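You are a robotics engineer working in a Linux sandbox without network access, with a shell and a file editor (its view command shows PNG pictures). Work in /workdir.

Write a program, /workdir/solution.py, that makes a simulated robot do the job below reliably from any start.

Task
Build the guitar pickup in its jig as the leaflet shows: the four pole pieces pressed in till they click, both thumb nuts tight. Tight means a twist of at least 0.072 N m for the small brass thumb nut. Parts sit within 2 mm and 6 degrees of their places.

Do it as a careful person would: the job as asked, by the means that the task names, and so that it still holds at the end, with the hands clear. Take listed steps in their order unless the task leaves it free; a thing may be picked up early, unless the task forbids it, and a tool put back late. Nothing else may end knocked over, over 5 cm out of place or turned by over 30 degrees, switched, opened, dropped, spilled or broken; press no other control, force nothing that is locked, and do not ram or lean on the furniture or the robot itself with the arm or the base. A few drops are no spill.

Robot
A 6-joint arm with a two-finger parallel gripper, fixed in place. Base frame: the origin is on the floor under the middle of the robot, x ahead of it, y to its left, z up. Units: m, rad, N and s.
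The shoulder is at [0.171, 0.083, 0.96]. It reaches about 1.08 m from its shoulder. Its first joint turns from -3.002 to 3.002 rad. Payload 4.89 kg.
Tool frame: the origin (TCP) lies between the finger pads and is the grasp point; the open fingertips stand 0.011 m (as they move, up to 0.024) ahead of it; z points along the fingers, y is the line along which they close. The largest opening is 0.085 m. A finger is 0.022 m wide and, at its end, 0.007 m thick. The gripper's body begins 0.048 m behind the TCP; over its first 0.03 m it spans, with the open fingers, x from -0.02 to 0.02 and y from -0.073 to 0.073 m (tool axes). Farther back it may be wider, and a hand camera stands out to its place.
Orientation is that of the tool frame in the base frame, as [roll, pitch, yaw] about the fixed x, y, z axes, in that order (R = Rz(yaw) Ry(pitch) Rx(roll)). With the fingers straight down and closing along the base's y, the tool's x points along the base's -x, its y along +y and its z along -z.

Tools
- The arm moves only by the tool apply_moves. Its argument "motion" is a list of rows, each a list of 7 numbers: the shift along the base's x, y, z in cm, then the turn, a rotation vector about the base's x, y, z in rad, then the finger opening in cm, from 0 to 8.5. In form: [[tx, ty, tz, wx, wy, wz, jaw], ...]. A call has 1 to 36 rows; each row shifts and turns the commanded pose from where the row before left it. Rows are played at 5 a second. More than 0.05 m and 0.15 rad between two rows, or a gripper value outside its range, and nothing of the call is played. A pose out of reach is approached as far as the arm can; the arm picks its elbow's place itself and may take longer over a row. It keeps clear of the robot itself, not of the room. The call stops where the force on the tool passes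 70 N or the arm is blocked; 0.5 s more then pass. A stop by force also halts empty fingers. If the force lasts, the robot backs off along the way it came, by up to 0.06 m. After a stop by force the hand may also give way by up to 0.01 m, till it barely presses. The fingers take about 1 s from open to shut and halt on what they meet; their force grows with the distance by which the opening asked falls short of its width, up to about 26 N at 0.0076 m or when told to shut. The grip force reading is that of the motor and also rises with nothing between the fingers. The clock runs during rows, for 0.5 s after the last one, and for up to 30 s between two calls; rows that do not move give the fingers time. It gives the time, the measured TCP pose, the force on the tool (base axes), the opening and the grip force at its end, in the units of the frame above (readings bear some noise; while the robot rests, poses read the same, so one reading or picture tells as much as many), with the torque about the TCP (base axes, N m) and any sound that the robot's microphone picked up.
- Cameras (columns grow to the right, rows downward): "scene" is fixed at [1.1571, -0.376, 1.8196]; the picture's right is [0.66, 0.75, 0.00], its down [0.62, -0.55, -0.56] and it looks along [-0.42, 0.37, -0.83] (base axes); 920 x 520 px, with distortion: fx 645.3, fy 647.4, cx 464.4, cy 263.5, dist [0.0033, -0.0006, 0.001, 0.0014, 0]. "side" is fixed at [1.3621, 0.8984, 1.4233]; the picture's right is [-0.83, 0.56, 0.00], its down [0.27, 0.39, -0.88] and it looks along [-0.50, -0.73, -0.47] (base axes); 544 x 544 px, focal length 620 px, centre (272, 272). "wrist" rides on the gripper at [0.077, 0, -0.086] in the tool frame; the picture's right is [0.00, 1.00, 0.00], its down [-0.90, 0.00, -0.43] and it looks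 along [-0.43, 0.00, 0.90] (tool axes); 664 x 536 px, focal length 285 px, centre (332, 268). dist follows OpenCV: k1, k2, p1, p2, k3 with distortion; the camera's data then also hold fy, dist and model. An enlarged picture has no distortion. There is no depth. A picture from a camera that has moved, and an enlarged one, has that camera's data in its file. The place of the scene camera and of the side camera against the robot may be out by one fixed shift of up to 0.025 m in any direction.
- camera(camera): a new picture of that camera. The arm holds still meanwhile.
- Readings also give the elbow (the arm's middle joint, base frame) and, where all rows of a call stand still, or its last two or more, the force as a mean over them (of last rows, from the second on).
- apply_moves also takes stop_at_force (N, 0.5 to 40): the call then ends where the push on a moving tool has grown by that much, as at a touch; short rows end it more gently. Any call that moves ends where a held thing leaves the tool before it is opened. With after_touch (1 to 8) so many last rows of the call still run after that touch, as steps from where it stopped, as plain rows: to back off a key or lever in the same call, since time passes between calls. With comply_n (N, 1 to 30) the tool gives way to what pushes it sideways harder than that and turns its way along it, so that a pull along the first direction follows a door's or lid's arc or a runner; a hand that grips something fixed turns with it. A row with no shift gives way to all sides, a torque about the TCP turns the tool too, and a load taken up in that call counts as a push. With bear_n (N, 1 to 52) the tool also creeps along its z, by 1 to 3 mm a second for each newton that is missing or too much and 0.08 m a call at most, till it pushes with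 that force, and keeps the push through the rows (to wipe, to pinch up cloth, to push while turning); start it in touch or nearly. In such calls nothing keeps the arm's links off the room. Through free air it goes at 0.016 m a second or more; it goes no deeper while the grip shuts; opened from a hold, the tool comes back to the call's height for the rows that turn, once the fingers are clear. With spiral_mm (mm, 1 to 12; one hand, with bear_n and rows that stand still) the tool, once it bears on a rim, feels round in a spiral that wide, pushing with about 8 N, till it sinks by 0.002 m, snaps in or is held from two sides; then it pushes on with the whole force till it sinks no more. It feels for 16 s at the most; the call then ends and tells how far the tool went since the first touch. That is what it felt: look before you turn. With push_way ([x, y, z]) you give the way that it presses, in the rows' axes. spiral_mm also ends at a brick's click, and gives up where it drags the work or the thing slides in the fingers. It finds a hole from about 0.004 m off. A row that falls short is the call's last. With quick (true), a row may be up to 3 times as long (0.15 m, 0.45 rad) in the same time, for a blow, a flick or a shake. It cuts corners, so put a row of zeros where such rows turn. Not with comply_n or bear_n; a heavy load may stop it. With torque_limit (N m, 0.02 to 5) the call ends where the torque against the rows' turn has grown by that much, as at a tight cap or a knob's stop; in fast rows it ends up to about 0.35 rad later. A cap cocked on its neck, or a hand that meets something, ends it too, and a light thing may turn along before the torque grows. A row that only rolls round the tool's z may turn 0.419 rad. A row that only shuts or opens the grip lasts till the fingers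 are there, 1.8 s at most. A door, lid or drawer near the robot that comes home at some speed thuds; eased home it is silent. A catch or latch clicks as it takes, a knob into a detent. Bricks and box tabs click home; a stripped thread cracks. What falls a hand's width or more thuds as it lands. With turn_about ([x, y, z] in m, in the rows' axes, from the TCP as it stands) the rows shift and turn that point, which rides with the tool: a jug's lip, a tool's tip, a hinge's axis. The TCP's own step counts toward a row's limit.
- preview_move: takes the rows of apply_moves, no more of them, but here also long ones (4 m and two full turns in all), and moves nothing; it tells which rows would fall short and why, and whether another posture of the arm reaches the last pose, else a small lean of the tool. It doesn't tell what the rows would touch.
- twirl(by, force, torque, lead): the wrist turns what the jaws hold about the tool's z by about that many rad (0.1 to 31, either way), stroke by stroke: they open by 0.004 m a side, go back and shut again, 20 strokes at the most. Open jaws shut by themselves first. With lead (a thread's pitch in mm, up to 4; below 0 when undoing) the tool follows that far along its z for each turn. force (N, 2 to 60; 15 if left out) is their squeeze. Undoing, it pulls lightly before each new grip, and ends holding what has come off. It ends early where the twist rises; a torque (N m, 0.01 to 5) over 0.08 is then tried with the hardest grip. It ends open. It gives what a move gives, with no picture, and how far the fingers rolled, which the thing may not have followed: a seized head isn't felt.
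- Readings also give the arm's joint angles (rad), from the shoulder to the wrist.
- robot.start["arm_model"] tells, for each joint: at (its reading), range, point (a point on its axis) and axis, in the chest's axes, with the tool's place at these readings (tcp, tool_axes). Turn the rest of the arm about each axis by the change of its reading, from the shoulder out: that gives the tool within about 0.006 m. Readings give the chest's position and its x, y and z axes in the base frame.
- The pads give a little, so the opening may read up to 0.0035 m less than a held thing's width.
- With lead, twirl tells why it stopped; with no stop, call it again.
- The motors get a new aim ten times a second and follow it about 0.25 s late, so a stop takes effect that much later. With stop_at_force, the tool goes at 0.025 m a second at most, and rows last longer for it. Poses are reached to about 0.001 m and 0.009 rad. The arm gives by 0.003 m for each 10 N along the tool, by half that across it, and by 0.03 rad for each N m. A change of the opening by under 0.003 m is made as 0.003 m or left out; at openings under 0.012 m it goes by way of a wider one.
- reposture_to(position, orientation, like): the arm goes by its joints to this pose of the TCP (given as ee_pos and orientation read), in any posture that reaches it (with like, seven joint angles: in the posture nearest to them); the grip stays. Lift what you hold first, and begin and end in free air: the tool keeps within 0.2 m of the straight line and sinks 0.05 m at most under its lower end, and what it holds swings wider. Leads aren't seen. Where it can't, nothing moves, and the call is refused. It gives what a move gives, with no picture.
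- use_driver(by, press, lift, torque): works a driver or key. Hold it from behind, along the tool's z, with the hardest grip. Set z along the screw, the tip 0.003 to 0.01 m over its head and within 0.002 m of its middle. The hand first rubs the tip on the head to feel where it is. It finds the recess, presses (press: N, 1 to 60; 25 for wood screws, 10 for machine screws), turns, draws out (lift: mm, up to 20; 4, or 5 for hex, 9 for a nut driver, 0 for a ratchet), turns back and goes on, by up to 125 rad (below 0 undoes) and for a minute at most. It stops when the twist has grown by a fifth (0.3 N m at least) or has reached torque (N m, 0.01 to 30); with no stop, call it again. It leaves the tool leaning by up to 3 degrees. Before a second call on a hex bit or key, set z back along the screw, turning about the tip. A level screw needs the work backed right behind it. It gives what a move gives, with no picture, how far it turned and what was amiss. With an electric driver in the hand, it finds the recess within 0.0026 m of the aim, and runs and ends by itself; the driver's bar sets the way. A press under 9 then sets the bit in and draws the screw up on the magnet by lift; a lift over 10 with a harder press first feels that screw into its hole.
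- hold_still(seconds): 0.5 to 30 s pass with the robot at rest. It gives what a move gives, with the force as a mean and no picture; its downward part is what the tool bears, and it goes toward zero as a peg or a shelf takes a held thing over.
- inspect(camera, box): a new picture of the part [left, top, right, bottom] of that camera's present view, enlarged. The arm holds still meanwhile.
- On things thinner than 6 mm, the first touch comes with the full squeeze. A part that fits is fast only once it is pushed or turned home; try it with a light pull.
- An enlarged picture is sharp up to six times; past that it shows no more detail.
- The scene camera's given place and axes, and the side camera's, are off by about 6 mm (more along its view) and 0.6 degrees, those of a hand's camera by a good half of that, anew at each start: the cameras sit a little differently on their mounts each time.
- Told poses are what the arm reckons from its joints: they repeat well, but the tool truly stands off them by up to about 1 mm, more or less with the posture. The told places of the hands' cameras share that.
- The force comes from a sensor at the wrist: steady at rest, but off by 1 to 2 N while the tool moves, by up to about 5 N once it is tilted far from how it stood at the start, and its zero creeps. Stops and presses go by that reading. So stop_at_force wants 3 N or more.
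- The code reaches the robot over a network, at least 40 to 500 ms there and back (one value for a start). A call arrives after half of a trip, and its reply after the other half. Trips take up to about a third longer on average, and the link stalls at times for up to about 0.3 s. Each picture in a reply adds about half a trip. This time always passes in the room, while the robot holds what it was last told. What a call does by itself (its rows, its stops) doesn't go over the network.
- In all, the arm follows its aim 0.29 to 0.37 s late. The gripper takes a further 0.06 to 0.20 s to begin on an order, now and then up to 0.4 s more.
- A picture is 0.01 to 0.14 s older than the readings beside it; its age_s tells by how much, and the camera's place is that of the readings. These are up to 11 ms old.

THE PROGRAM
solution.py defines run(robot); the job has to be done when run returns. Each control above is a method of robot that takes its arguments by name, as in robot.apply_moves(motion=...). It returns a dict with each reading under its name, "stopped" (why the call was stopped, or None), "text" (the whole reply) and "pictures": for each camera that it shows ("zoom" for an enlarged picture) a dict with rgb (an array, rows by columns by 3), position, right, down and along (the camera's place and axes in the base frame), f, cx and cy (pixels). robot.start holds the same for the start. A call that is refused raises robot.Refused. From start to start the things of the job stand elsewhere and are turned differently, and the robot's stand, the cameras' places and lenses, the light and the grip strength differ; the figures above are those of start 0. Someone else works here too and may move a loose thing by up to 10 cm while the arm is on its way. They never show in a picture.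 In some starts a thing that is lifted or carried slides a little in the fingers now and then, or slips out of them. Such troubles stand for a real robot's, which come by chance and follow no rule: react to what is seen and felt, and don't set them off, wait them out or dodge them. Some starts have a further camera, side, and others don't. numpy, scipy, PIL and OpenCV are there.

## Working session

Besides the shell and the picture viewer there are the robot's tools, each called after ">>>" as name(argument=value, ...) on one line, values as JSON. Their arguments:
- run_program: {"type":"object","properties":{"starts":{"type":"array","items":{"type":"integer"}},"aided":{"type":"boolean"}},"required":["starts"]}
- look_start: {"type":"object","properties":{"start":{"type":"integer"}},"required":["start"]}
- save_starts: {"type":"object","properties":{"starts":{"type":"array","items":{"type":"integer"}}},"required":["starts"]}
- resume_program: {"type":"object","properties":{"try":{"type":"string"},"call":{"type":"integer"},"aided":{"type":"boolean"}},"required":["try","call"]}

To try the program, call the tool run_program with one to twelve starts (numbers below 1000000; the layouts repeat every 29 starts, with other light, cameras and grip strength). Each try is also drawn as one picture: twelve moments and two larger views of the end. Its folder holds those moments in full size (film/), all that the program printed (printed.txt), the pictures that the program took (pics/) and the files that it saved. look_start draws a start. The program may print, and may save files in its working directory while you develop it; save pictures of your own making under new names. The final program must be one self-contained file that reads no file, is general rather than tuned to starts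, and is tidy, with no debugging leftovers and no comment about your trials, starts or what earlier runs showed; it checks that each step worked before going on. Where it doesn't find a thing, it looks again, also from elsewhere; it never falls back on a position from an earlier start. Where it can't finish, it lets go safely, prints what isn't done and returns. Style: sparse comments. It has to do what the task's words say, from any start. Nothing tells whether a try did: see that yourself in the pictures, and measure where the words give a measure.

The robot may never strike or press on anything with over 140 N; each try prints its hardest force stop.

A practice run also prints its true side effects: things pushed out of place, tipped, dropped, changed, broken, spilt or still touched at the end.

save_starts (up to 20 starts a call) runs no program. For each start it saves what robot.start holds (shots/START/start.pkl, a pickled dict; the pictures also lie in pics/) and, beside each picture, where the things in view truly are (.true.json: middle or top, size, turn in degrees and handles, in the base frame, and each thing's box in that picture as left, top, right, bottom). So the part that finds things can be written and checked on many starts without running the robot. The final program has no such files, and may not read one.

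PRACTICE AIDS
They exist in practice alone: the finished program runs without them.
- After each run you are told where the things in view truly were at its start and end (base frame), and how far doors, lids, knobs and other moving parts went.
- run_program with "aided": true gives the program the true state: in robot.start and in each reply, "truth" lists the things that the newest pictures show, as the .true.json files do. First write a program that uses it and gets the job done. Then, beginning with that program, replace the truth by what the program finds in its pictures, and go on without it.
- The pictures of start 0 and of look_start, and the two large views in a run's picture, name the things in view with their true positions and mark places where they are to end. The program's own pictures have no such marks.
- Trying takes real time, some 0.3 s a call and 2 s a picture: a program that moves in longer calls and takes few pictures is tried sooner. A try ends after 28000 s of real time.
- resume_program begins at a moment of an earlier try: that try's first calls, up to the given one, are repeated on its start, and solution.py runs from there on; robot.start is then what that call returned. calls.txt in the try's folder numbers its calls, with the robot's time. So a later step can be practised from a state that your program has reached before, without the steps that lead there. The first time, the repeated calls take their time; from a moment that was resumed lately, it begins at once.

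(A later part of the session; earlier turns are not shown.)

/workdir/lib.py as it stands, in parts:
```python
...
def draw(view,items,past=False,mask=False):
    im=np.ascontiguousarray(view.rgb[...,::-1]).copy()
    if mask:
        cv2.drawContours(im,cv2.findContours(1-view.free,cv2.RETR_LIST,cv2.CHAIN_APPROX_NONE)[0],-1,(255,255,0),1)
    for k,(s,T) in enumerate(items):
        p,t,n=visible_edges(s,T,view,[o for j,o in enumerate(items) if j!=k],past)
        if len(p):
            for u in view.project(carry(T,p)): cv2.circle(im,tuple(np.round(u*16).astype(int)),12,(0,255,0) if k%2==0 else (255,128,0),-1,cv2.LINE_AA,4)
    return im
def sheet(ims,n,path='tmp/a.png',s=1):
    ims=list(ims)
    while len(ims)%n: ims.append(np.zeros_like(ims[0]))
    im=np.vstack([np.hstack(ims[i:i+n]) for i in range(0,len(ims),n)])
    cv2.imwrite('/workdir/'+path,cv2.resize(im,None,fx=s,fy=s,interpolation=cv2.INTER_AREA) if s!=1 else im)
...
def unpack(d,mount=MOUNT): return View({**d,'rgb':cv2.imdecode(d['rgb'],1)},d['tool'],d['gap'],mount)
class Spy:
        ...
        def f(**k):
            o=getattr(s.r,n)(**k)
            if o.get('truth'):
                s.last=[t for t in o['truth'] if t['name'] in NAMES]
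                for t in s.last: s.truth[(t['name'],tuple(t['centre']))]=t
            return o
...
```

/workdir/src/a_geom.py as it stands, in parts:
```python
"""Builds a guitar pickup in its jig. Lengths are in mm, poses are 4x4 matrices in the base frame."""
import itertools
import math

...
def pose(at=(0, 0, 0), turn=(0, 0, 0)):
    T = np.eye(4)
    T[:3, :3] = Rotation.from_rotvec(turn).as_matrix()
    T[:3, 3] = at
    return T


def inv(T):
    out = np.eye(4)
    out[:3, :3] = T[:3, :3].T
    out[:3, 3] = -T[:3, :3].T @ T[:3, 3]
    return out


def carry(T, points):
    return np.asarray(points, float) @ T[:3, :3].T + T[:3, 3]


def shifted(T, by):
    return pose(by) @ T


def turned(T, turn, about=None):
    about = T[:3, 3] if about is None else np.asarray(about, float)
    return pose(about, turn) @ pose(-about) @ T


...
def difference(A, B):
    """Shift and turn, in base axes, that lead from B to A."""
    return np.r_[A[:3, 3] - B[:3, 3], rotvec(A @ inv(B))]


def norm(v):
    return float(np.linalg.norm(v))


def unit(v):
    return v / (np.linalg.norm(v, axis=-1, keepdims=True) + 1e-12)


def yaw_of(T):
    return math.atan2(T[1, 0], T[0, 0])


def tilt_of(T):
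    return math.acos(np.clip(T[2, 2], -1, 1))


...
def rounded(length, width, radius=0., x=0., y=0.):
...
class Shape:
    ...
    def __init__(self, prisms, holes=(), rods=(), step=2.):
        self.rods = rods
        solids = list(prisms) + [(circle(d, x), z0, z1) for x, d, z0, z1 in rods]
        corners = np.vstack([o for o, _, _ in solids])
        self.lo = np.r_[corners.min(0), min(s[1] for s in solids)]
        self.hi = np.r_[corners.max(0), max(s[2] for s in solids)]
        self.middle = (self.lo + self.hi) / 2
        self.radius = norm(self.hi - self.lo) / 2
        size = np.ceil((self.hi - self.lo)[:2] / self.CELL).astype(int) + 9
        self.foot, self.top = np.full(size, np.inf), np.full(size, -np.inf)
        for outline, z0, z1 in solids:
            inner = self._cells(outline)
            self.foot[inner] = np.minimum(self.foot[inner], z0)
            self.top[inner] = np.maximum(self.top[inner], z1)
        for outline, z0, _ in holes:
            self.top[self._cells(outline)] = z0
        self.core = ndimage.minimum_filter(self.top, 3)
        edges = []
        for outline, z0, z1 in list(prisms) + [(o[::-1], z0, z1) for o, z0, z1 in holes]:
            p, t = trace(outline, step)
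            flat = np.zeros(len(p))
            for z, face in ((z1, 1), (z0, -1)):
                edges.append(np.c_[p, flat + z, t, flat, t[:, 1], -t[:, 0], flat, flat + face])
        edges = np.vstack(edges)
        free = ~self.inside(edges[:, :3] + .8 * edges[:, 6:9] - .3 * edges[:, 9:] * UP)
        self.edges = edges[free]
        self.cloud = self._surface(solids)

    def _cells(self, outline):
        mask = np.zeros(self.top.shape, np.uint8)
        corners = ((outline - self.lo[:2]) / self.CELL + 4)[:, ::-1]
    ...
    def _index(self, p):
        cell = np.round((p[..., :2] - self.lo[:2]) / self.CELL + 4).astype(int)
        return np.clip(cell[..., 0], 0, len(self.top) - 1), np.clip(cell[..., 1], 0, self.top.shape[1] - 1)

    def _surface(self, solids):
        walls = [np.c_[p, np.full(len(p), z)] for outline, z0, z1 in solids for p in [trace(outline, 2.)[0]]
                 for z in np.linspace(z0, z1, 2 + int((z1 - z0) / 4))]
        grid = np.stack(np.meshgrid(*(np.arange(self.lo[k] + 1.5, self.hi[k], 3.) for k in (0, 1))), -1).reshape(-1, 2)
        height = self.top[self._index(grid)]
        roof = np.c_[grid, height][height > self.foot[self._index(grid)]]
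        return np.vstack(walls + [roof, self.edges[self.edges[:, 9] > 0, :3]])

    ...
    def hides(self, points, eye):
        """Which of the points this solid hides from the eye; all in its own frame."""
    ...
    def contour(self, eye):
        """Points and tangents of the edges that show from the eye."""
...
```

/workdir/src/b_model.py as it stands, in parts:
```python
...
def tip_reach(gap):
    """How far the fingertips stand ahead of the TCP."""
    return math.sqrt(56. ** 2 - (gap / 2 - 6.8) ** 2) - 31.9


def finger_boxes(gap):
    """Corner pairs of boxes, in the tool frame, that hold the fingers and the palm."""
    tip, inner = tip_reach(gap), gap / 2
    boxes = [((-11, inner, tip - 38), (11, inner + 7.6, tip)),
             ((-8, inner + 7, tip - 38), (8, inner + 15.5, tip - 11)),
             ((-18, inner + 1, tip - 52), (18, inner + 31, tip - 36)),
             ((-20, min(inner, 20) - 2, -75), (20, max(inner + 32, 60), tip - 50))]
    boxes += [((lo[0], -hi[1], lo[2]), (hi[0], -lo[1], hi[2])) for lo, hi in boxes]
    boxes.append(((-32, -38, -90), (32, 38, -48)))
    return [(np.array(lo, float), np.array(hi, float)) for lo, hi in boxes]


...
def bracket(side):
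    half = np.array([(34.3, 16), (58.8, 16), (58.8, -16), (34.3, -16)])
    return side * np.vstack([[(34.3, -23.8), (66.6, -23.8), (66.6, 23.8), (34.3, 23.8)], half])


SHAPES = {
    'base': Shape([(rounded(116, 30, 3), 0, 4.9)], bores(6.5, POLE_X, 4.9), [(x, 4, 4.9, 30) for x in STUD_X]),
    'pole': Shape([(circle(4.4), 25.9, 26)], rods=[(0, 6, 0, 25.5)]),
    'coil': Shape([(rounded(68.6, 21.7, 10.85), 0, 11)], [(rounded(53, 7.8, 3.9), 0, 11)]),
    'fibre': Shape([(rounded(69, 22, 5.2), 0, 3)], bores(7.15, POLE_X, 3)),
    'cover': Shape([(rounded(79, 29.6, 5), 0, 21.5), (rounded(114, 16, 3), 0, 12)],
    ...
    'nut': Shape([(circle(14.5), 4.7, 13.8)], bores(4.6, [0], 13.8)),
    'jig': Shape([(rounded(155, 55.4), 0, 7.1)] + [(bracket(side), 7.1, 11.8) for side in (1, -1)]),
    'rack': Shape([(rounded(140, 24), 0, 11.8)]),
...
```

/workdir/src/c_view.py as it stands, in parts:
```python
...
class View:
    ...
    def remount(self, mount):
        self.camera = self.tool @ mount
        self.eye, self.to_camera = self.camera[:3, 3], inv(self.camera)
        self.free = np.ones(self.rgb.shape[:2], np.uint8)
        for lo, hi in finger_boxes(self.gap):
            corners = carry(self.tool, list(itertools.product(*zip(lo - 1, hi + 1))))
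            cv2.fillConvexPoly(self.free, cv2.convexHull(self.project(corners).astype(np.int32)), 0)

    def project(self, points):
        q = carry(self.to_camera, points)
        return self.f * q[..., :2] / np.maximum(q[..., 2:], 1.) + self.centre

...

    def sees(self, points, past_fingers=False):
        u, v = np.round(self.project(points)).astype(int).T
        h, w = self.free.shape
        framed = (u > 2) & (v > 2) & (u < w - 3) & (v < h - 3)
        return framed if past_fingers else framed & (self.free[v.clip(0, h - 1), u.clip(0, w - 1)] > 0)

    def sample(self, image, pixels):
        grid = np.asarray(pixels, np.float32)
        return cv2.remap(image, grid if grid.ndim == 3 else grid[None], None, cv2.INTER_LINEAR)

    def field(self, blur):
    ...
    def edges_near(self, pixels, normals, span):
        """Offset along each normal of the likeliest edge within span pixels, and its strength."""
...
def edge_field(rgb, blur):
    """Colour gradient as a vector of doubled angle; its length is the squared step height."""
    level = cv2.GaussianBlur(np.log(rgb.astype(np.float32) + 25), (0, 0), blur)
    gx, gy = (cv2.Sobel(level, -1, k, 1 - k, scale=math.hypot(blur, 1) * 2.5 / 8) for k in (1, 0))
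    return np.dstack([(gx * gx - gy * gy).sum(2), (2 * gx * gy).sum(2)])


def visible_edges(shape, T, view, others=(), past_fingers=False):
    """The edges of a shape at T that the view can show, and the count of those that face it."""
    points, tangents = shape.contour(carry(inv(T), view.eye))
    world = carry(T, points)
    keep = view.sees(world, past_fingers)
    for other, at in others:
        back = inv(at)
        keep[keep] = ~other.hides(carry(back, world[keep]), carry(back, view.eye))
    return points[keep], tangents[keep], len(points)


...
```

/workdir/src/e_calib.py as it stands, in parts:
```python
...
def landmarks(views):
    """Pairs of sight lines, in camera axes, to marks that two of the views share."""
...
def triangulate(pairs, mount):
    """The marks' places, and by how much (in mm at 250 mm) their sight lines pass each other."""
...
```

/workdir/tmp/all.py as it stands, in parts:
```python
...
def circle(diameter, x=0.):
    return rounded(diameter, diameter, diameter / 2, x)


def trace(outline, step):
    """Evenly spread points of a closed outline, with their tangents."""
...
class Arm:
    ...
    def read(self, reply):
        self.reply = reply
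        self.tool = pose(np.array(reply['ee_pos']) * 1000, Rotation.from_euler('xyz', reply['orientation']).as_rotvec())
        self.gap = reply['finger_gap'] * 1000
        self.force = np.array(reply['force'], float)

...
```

```bash
cd /workdir && python - <<'EOF'
s=open('src/b_model.py').read()
a=s.index('def finger_boxes'); b=s.index('MOUNT =')
s=s[:a]+'''def hand_outline(gap):
    """Corner pairs of boxes, in the tool frame, that cover what the camera sees of the hand."""
    tip, inner = tip_reach(gap), gap / 2
    boxes = [((-11.7, inner - .3, tip - 38), (11.7, inner + 8, tip + 2)),
             ((-9, inner + 6, tip - 38), (9, inner + 16, tip - 9)),
             ((-18, inner + 1, tip - 52), (18, inner + 32, tip - 35)),
             ((-20, min(inner, 20), -75), (20, max(inner + 33, 61), tip - 50))]
    boxes += [((lo[0], -hi[1], lo[2]), (hi[0], -lo[1], hi[2])) for lo, hi in boxes]
    return boxes + [((-32, -38, -90), (32, 38, -52))]


'''+s[b:]
s=s.replace('''    half = np.array([(34.3, 16), (58.8, 16), (58.8, -16), (34.3, -16)])
    return side * np.vstack([[(34.3, -23.8), (66.6, -23.8), (66.6, 23.8), (34.3, 23.8)], half])''','''    return side * np.array([(34.2, -23.9), (66.9, -23.9), (66.9, 23.9), (34.2, 23.9),
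                            (34.2, 15.8), (58.8, 15.8), (58.8, -15.8), (34.2, -15.8)])''')
s=s.replace("(rounded(155, 55.4), 0, 7.1)] + [(bracket(side), 7.1, 11.8)","(rounded(155.3, 55.7), 0, 7.8)] + [(bracket(side), 7.8, 12.4)")
s+='''
# Colour against the bench's wood, as logs of red to green, green to blue and brightness; then the spread of each.
COLOURS = {
    'base': ((-.08, -.25, -1.13), (.06, .1, .35)),
    'coil': ((.53, .52, -.8), (.15, .2, .55)),
    'fibre': ((.85, -.08, -1.), (.15, .12, .45)),
    'cover': ((-.05, -.02, .2), (.06, .07, .18)),
    'ring': ((.31, .11, -.69), (.08, .11, .3)),
    'nut': ((.15, .58, -.15), (.12, .2, .6)),
    'jig': ((.14, -.1, -.9), (.08, .1, .35)),
    'rack': ((.09, .14, -.18), (.05, .07, .2)),
    'rest': ((.07, .12, -.1), (.05, .07, .2)),
}
'''
open('src/b_model.py','w').write(s)

s=open('src/a_geom.py').read()
s=s.replace("""        self.cloud = self._surface(solids)
""","""        self.cloud = self._surface(solids)
        self.level = max(z1 for _, _, z1 in prisms)
        self.face = self.cloud[abs(self.core[self._index(self.cloud)] - self.level) + abs(self.cloud[:, 2] - self.level) < .01]
""")
open('src/a_geom.py','w').write(s)

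s=open('src/c_view.py').read()
s=s.replace("""        for lo, hi in finger_boxes(self.gap):
            corners = carry(self.tool, list(itertools.product(*zip(lo - 1, hi + 1))))""","""        for lo, hi in hand_outline(self.gap):
            corners = carry(self.tool, list(itertools.product(*zip(lo, hi))))""")
s=s.replace("""    def sees(self, points, past_fingers=False):
        u, v = np.round(self.project(points)).astype(int).T
        h, w = self.free.shape
        framed = (u > 2) & (v > 2) & (u < w - 3) & (v < h - 3)
        return framed if past_fingers else framed & (self.free[v.clip(0, h - 1), u.clip(0, w - 1)] > 0)

    def sample(self, image, pixels):
        grid = np.asarray(pixels, np.float32)
        return cv2.remap(image, grid if grid.ndim == 3 else grid[None], None, cv2.INTER_LINEAR)
""","""    def sees(self, points):
        u, v = np.moveaxis(np.round(self.project(points)).astype(int), -1, 0)
        h, w = self.free.shape
        return (u > 2) & (v > 2) & (u < w - 3) & (v < h - 3) & (self.free[v.clip(0, h - 1), u.clip(0, w - 1)] > 0)

    def sample(self, image, pixels):
        grid = np.asarray(pixels, np.float32)
        return cv2.remap(image, grid if grid.ndim == 3 else grid[None], None, cv2.INTER_LINEAR,
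                         borderMode=cv2.BORDER_REPLICATE)

    @functools.cached_property
    def tones(self):
        \"\"\"Each pixel's colour against that of the bench's wood.\"\"\"
        r, g, b = np.moveaxis(np.log(cv2.GaussianBlur(self.rgb, (0, 0), 1).astype(np.float32) + 8), -1, 0)
        tones = np.dstack([r - g, g - b, g])
        some = tones[::4, ::4][self.free[::4, ::4] > 0]
        wood = np.array([.2, .34, np.percentile(some[:, 2], 75)])
        for spread in (2, 1.5, 1, 1):
            weight = np.exp(-np.square((some - wood) / (.06, .12, .3) / spread).sum(1) / 2) + 1e-9
            wood = weight @ some / weight.sum()
        return tones - wood.astype(np.float32)
""")
a=s.index('def visible_edges')
s=s[:a]+'''def likeness(tones, kind):
    usual, spread = np.array(COLOURS[kind], np.float32)
    return np.exp(-np.square((tones - usual) / spread).sum(-1) / 4)


def visible_edges(shape, T, view, others=()):
    """The edges of a shape at T that the view can show, and the count of those that face it."""
    points, tangents = shape.contour(carry(inv(T), view.eye))
    world = carry(T, points)
    keep = view.sees(world)
    for other, at in others:
        back = inv(at)
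        keep[keep] = ~other.hides(carry(back, world[keep]), carry(back, view.eye))
    return points[keep], tangents[keep], len(points)


def measure_edges(T, view, points, tangents, span, slide=(0, 0)):
    """For each edge point: miss in mm, clarity, image normal, and how the miss changes with a shift of the point."""
    world = carry(T, points)
    pixels = view.project(world)
    along = unit(view.project(world + .1 * tangents @ T[:3, :3].T) - pixels)
    normals = np.c_[-along[:, 1], along[:, 0]]
    q = carry(view.to_camera, world)
    scale = view.f / np.maximum(q[:, 2], 1.)
    offset, clarity = view.edges_near(pixels + np.outer(scale, slide), normals, max(span * scale.mean(), 2.5))
    slope = np.c_[normals, -(normals * q[:, :2]).sum(1) / q[:, 2]] @ view.camera[:3, :3].T
    return offset / scale, clarity, normals, slope


# How far a fit may stray, along and about the base's axes.
FREE, LEVEL = np.array([20, 20, 20, .7, .7, .7]), np.array([20, 20, .1, .001, .001, .7])
COARSE, FINE = (4, 3, 2, 1.5, 1, 1), (2, 1.4, 1, .7, .5, .5)
Match = collections.namedtuple('Match', 'pose score scores')


def fit(shape, T, views, spans=FINE, leeway=FREE, others=(), axes=np.eye(3)):
    """Moves the shape from T onto the edges in the views. A view's score is the share of the edges that it bears out."""
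    first, slides, scores = T, np.zeros((len(views), 2)), np.zeros(len(views))
    ranges = np.array([norm(T[:3, 3] - view.eye) for view in views])
    stiffness = np.diag(1 / np.square(np.r_[leeway, np.repeat(.1 + ranges / 1500, 2)]))
    stiffness[:6, :6] = np.kron(np.eye(2), axes) @ stiffness[:6, :6] @ np.kron(np.eye(2), axes.T)
    for k, span in enumerate(spans):
        if k % 3 == 0:
            seen = [visible_edges(shape, T, view, others) for view in views]
        H, g = stiffness, -stiffness @ np.r_[difference(T, first), slides.ravel()]
        for n, (view, (points, tangents, count)) in enumerate(zip(views, seen)):
            scores[n] = 0
            if len(points) < 8:
                continue
            miss, clarity, normals, slope = measure_edges(T, view, points, tangents, span, slides[n])
            pixel = ranges[n] / view.f
            width = max(span * .3, pixel * .8)
            weight = clarity / (1 + (miss / width) ** 2) ** 2 / (2 * width) ** 2
            J = np.zeros((len(points), len(g)))
            J[:, :3], J[:, 3:6] = slope, np.cross(points @ T[:3, :3].T, slope)
            J[:, 6 + 2 * n:8 + 2 * n] = normals
            H, g = H + J.T @ (J * weight[:, None]), g + J.T @ (weight * miss)
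            scores[n] = (clarity * np.exp(-(miss / max(.35, pixel)) ** 2)).sum() / max(len(points), count * .55)
        step = np.linalg.solve(H, g)
        T, slides = turned(shifted(T, step[:3]), step[3:6]), slides + step[6:].reshape(-1, 2)
    return Match(T, np.sort(scores)[-2:].mean(), scores)


def best(matches):
    return max(matches, key=lambda match: match.score)
'''
open('src/c_view.py','w').write(s)
s=open('src/a_geom.py').read()
s=s.replace("import itertools\n","import collections\nimport functools\nimport itertools\n")
open('src/a_geom.py','w').write(s)
s=open('lib.py').read()
s=s.replace("[o for j,o in enumerate(items) if j!=k],past)","[o for j,o in enumerate(items) if j!=k])")
open('lib.py','w').write(s)
EOF
cat > src/f_find.py <<'EOF'


# ---------------------------------------------------------------- finding things

class Plan:
    """The views, laid over each other as seen from straight above."""
    CELL = 1.5

    def __init__(self, views, bench, lo, hi):
        self.views, self.bench = views, bench
        self.grid = np.stack(np.meshgrid(*(np.arange(lo[k], hi[k], self.CELL) for k in (0, 1))), -1)
        self.layers = {}

    def layer(self, height):
        """Edges and colours of a plane over the bench, with each view's share in them."""
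        height = round(height / 2) * 2
        if height not in self.layers:
            points = np.dstack([self.grid, np.full(self.grid.shape[:2], self.bench + height)])
            seen = np.array([ndimage.binary_erosion(view.sees(points), iterations=2) for view in self.views])
            shares = (seen / np.maximum(seen.sum(0), 1.3)).astype(np.float32)
            edges, tones = 0, []
            for view, share in zip(self.views, shares):
                pixels = view.project(points)
                field = edge_field(view.sample(cv2.GaussianBlur(view.rgb, (0, 0), .8), pixels), .8)
                edges = edges + field * (share / (np.linalg.norm(field, axis=-1) + .15 ** 2))[..., None]
                tones.append(view.sample(view.tones, pixels))
            self.layers[height] = edges, np.array(tones), shares
        return self.layers[height]

    def stencil(self, points, weights, yaw, half):
        image = np.zeros((2 * half + 1,) * 2, np.float32)
        cells = np.round(carry(pose(turn=(0, 0, yaw)), points)[:, :2] / self.CELL).astype(int) + half
        np.add.at(image, (cells[:, 1], cells[:, 0]), weights)
        return cv2.GaussianBlur(image, (0, 0), .7)

    def guesses(self, kind, count):
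        """The likeliest places and yaws of a thing, from its edges and its colour."""
        shape = SHAPES[kind]
        raised = 6 if kind in PLATES else 0
        rims = shape.edges[shape.edges[:, 9] > 0]
        outside = rims[:, :3] + 4 * rims[:, 6:9]
        outside = outside[shape.top[shape._index(outside)] < 0]
        _, tones, shares = self.layer(shape.level + raised)
        colour = (likeness(tones, kind) * shares).sum(0)
        half = int(shape.radius / self.CELL) + 6
        scores, yaws = np.full(colour.shape, -1.), np.zeros(colour.shape)
        for yaw in np.linspace(0, math.pi, 1 if kind == 'nut' else int(shape.radius * .8), endpoint=False):
            score = cv2.filter2D(colour, -1, self.stencil(shape.face, 1 / len(shape.face), yaw, half)
                                 - self.stencil(outside, .7 / len(outside), yaw, half)) * (1 if raised else .4)
            for height in np.unique(rims[:, 2]):
                rim = rims[rims[:, 2] == height]
                angle = 2 * (np.arctan2(rim[:, 7], rim[:, 6]) + yaw)
                for field, weights in zip(cv2.split(self.layer(height + raised)[0]), (np.cos(angle), np.sin(angle))):
                    score += cv2.filter2D(field, -1, self.stencil(rim[:, :3], weights / len(rims), yaw, half))
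            yaws[score > scores] = yaw
            scores = np.maximum(scores, score)
        for _ in range(count):
            cell = np.unravel_index(scores.argmax(), scores.shape)
            yield pose((*self.grid[cell], self.bench + raised), (0, 0, yaws[cell]))
            scores[np.linalg.norm(self.grid - self.grid[cell], axis=-1) < max(12, shape.radius / 3)] = -1


def lowest(shape, T):
    return carry(T, shape.cloud)[:, 2].min()


def views_of(shape, T, views):
    """The views that show most of a shape, the steepest first."""
    points = carry(T, shape.face)
    shares = [view.sees(points).mean() for view in views]
    rank = [share + unit(view.eye - T[:3, 3])[2] for view, share in zip(views, shares)]
    return [views[k] for k in np.argsort(rank)[::-1] if shares[k] > .4][:4]


def colour_score(kind, T, views):
    points = carry(T, SHAPES[kind].face)
    return max([likeness(view.sample(view.tones, view.project(points))[0], kind)[view.sees(points)].sum() / len(points)
                for view in views], default=0)


def fit_level(shape, T, views, bench, others=()):
    return fit(shape, pose((*T[:2, 3], bench), (0, 0, yaw_of(T))), views, COARSE + FINE, LEVEL, others)


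def fit_leaning(shape, T, views, bench, others=()):
    """Tries the ways in which a shape may lean on something, about where it shows at T."""
    middle, eye = carry(T, (0, 0, shape.level)), views[0].eye
    tries = []
    for roll, pitch in itertools.product((0, .2, -.2, .45, -.45, .7, -.7), (0, .2, -.2, .42, -.42)):
        R = pose(turn=(0, 0, yaw_of(T))) @ pose(turn=(0, pitch, 0)) @ pose(turn=(roll, 0, 0)) @ pose((0, 0, -shape.level))
        z = bench + max(-lowest(shape, R), shape.level + 8)
        at = eye + (middle - eye) * (z - eye[2]) / (middle[2] - eye[2])
        tries.append(fit(shape, shifted(R, at), views[:1], (6, 4, 3, 2, 1.5, 1), FREE * (1, 1, .3, .3, .3, 1), others))
    tries.sort(key=lambda match: -match.score)
    return best(fit(shape, match.pose, views, COARSE + FINE, FREE, others) for match in tries[:5])


def identify(kind, guess, views, bench, others=()):
    """The best pose of a thing near a guess, or None where the pictures don't bear it out."""
    shape = SHAPES[kind]
    views = views_of(shape, guess, views)
    if not views:
        return None
    match = fit_level(shape, guess, views, bench, others)
    if kind in PLATES and colour_score(kind, guess, views) > .2:
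        leaning = fit_leaning(shape, guess, views, bench, others)
        lies_flat = tilt_of(leaning.pose) < .05 and leaning.pose[2, 3] < bench + 1.5
        if lies_flat:
            match = fit_level(shape, leaning.pose, views, bench, others)
        elif leaning.score > match.score and -2 < lowest(shape, leaning.pose) - bench < 25:
            match = leaning
    return match._replace(scores=colour_score(kind, match.pose, views))
EOF
cat >> src/b_model.py <<'EOF'
PLATES = ('base', 'fibre', 'ring')
EOF
cat > tmp/det.py <<'EOF'
import sys; sys.path.insert(0,'/workdir')
from lib import *
import time
M=pickle.load(open('tmp/mounts.pkl','rb')); GT=pickle.load(open('tmp/gt.pkl','rb'))
for s in map(int,sys.argv[1:]):
    D=pickle.load(open(f'runs/010_start{s}/log.pkl','rb')); V=[unpack(p,M[s]) for t,p in D['log'] if t=='tile']; t0=time.time()
    J=[g[1] for g in GT[s] if g[0]=='jig'][0][:3,3]
    G=[(n,T) for n,T,_ in GT[s]]+[('rest',pose(J+(a,b,0))) for a,b in ((-45,-165),(-125,-165),(-125,165))]
    plan=Plan(V,860.3,J+(-240,-340,0),J+(160,300,0)); o=''
    for k in ('jig','rack','base','fibre','ring','coil','cover','nut','rest'):
        o+=f' {k}:'
        for g in plan.guesses(k,{'nut':4,'rest':5}.get(k,2)):
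            m=identify(k,g,V,860.3)
            if m is None: o+='-'; continue
            ok=min(norm(carry(m.pose,(0,0,3))-carry(T,(0,0,3)))+30*norm(m.pose[:3,2]-T[:3,2]) for n,T in G if n==k)<2.5
            o+=('[%d/%d]' if ok else '%d/%d,')%(m.score*100,m.scores*100)
    print(s,o,round(time.time()-t0))
EOF
export OMP_NUM_THREADS=1 OPENBLAS_NUM_THREADS=1; (python tmp/det.py 38 39 40 41 42 > tmp/o1 2>&1 & python tmp/det.py 43 44 45 46 47 > tmp/o2 2>&1; wait); cat tmp/o1 tmp/o2
```

```text
38  jig:[66/64]23/13, rack:[89/75]70/67, base:[82/83]52/62, fibre:[80/96]21/75, ring:[80/91]48/43, coil:[85/94]39/58, cover:[77/97]15/77, nut:[83/88][82/82]51/7,27/35, rest:[64/88][62/92]46/35,24/61,26/52, 9
39  jig:[62/64]15/13, rack:[86/77]67/76, base:[76/85]43/69, fibre:[81/85]62/68, ring:[76/82]48/43, coil:[55/69]37/45, cover:[63/97]29/68, nut:61/91,64/84,39/8,24/33, rest:[60/87][64/89]24/75,19/69,27/0, 9
40  jig:[52/52]19/27, rack:[92/76]64/70, base:[82/84]40/72, fibre:[72/93]54/75, ring:[77/78]49/40, coil:[70/92]47/66, cover:[66/97]30/68, nut:[75/77]69/89,48/7,29/28, rest:[65/86][65/84]28/0,32/52,23/58, 9
41  jig:[74/71]31/38, rack:[92/75]71/65, base:[85/85]50/64, fibre:[76/85]65/69, ring:[76/84]46/42, coil:[77/90]28/65, cover:[73/97]32/78, nut:[73/93][72/91]42/5,30/34, rest:[63/86][63/88]34/65,29/0,28/88, 9
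42  jig:[68/84]18/30, rack:[92/79]64/69, base:[82/82]40/62, fibre:[74/91]58/72, ring:[70/93]43/46, coil:[66/83]40/59, cover:[70/95]23/64, nut:64/93,69/86,42/9,41/4, rest:[44/89][61/88]17/84,28/0,34/83, 8
43  jig:[79/79]19/15, rack:[89/75]66/69, base:[81/86]43/64, fibre:[74/95]56/78, ring:[74/87]44/43, coil:[76/96]46/68, cover:[71/97]27/84, nut:[79/92][76/89]52/6,29/31, rest:[62/85]32/0,35/0,33/19,27/31, 8
44  jig:[77/78]26/11, rack:[87/79]67/70, base:[80/88]44/67, fibre:[75/96]57/76, ring:[80/90]51/44, coil:[85/91]25/45, cover:[67/85]12/55, nut:[72/93][76/90]50/8,28/33, rest:[67/87]39/82,[49/50]26/0,31/52, 9
45  jig:[66/77]22/14, rack:[85/76]68/68, base:[68/83]38/65, fibre:[69/92]58/75, ring:[75/89]20/35, coil:31/5,17/4, cover:[63/96]32/73, nut:62/75,[66/85]36/5,27/34, rest:[59/86][48/65]32/0,[55/57]26/89, 8
46  jig:[72/82]15/20, rack:[85/76]63/66, base:[73/81]39/63, fibre:[76/93]55/72, ring:[77/85]44/41, coil:[84/92]54/66, cover:[74/96]29/73, nut:[70/93]71/92,38/65,48/10, rest:[62/86][65/92]29/0,30/82,27/46, 9
47  jig:[67/78]16/19, rack:[86/76]63/70, base:[85/87]45/67, fibre:65/96,48/76, ring:[76/91]51/46, coil:[63/94]36/66, cover:[63/95]29/77, nut:[69/91]69/89,40/5,25/28, rest:[66/88][63/87]35/67,24/0,26/51, 8
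```

```bash
cd /workdir
cat > tmp/v.py <<'EOF'
import sys; sys.path.insert(0,'/workdir')
from lib import *
from scipy.spatial import cKDTree
M=pickle.load(open('tmp/mounts.pkl','rb')); GT=pickle.load(open('tmp/gt.pkl','rb')); ims=[]
for s in (38,40,41,42,43,44,45,46):
    D=pickle.load(open(f'runs/010_start{s}/log.pkl','rb')); V=[unpack(p,M[s]) for t,p in D['log']]
    P,m=triangulate(landmarks(V),M[s]); P=P[(abs(m)<.4)&(P[:,2]>878)&(P[:,2]<1170)]
    n=cKDTree(P).query_ball_point(P,20,return_length=True)
    im=np.full((600,1000,3),255,np.uint8); f=lambda p:(int(p[1]+450),int(p[0]-520))
    for k,T,_ in GT[s]:
        for p in carry(T,SHAPES[k].cloud[::5]): cv2.circle(im,f(p),1,(170,170,170),-1)
    for t in D['truth']:
        if 'leaflet' in t['name']:
            for p in carry(pose(np.array(t['centre'])*1000,(0,0,np.radians(t['yaw']))),np.c_[trace(rounded(t['size'][0]*1e3,t['size'][1]*1e3),4)[0],np.zeros(len(trace(rounded(t['size'][0]*1e3,t['size'][1]*1e3),4)[0]))]): cv2.circle(im,f(p),2,(0,0,0),-1)
    for p,k in zip(P,n): 
        h=(p[2]-860)/265; cv2.circle(im,f(p),4 if k>=4 else 5,(int(255*(1-h)),0,int(255*h)) if k>=4 else (0,200,0),-1)
    ims.append(cv2.copyMakeBorder(im,2,2,2,2,0))
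print([t for t in D['truth'] if 'leaflet' in t['name']])
sheet(ims,3,s=.48)
EOF
python tmp/v.py
```

```text
[]
```

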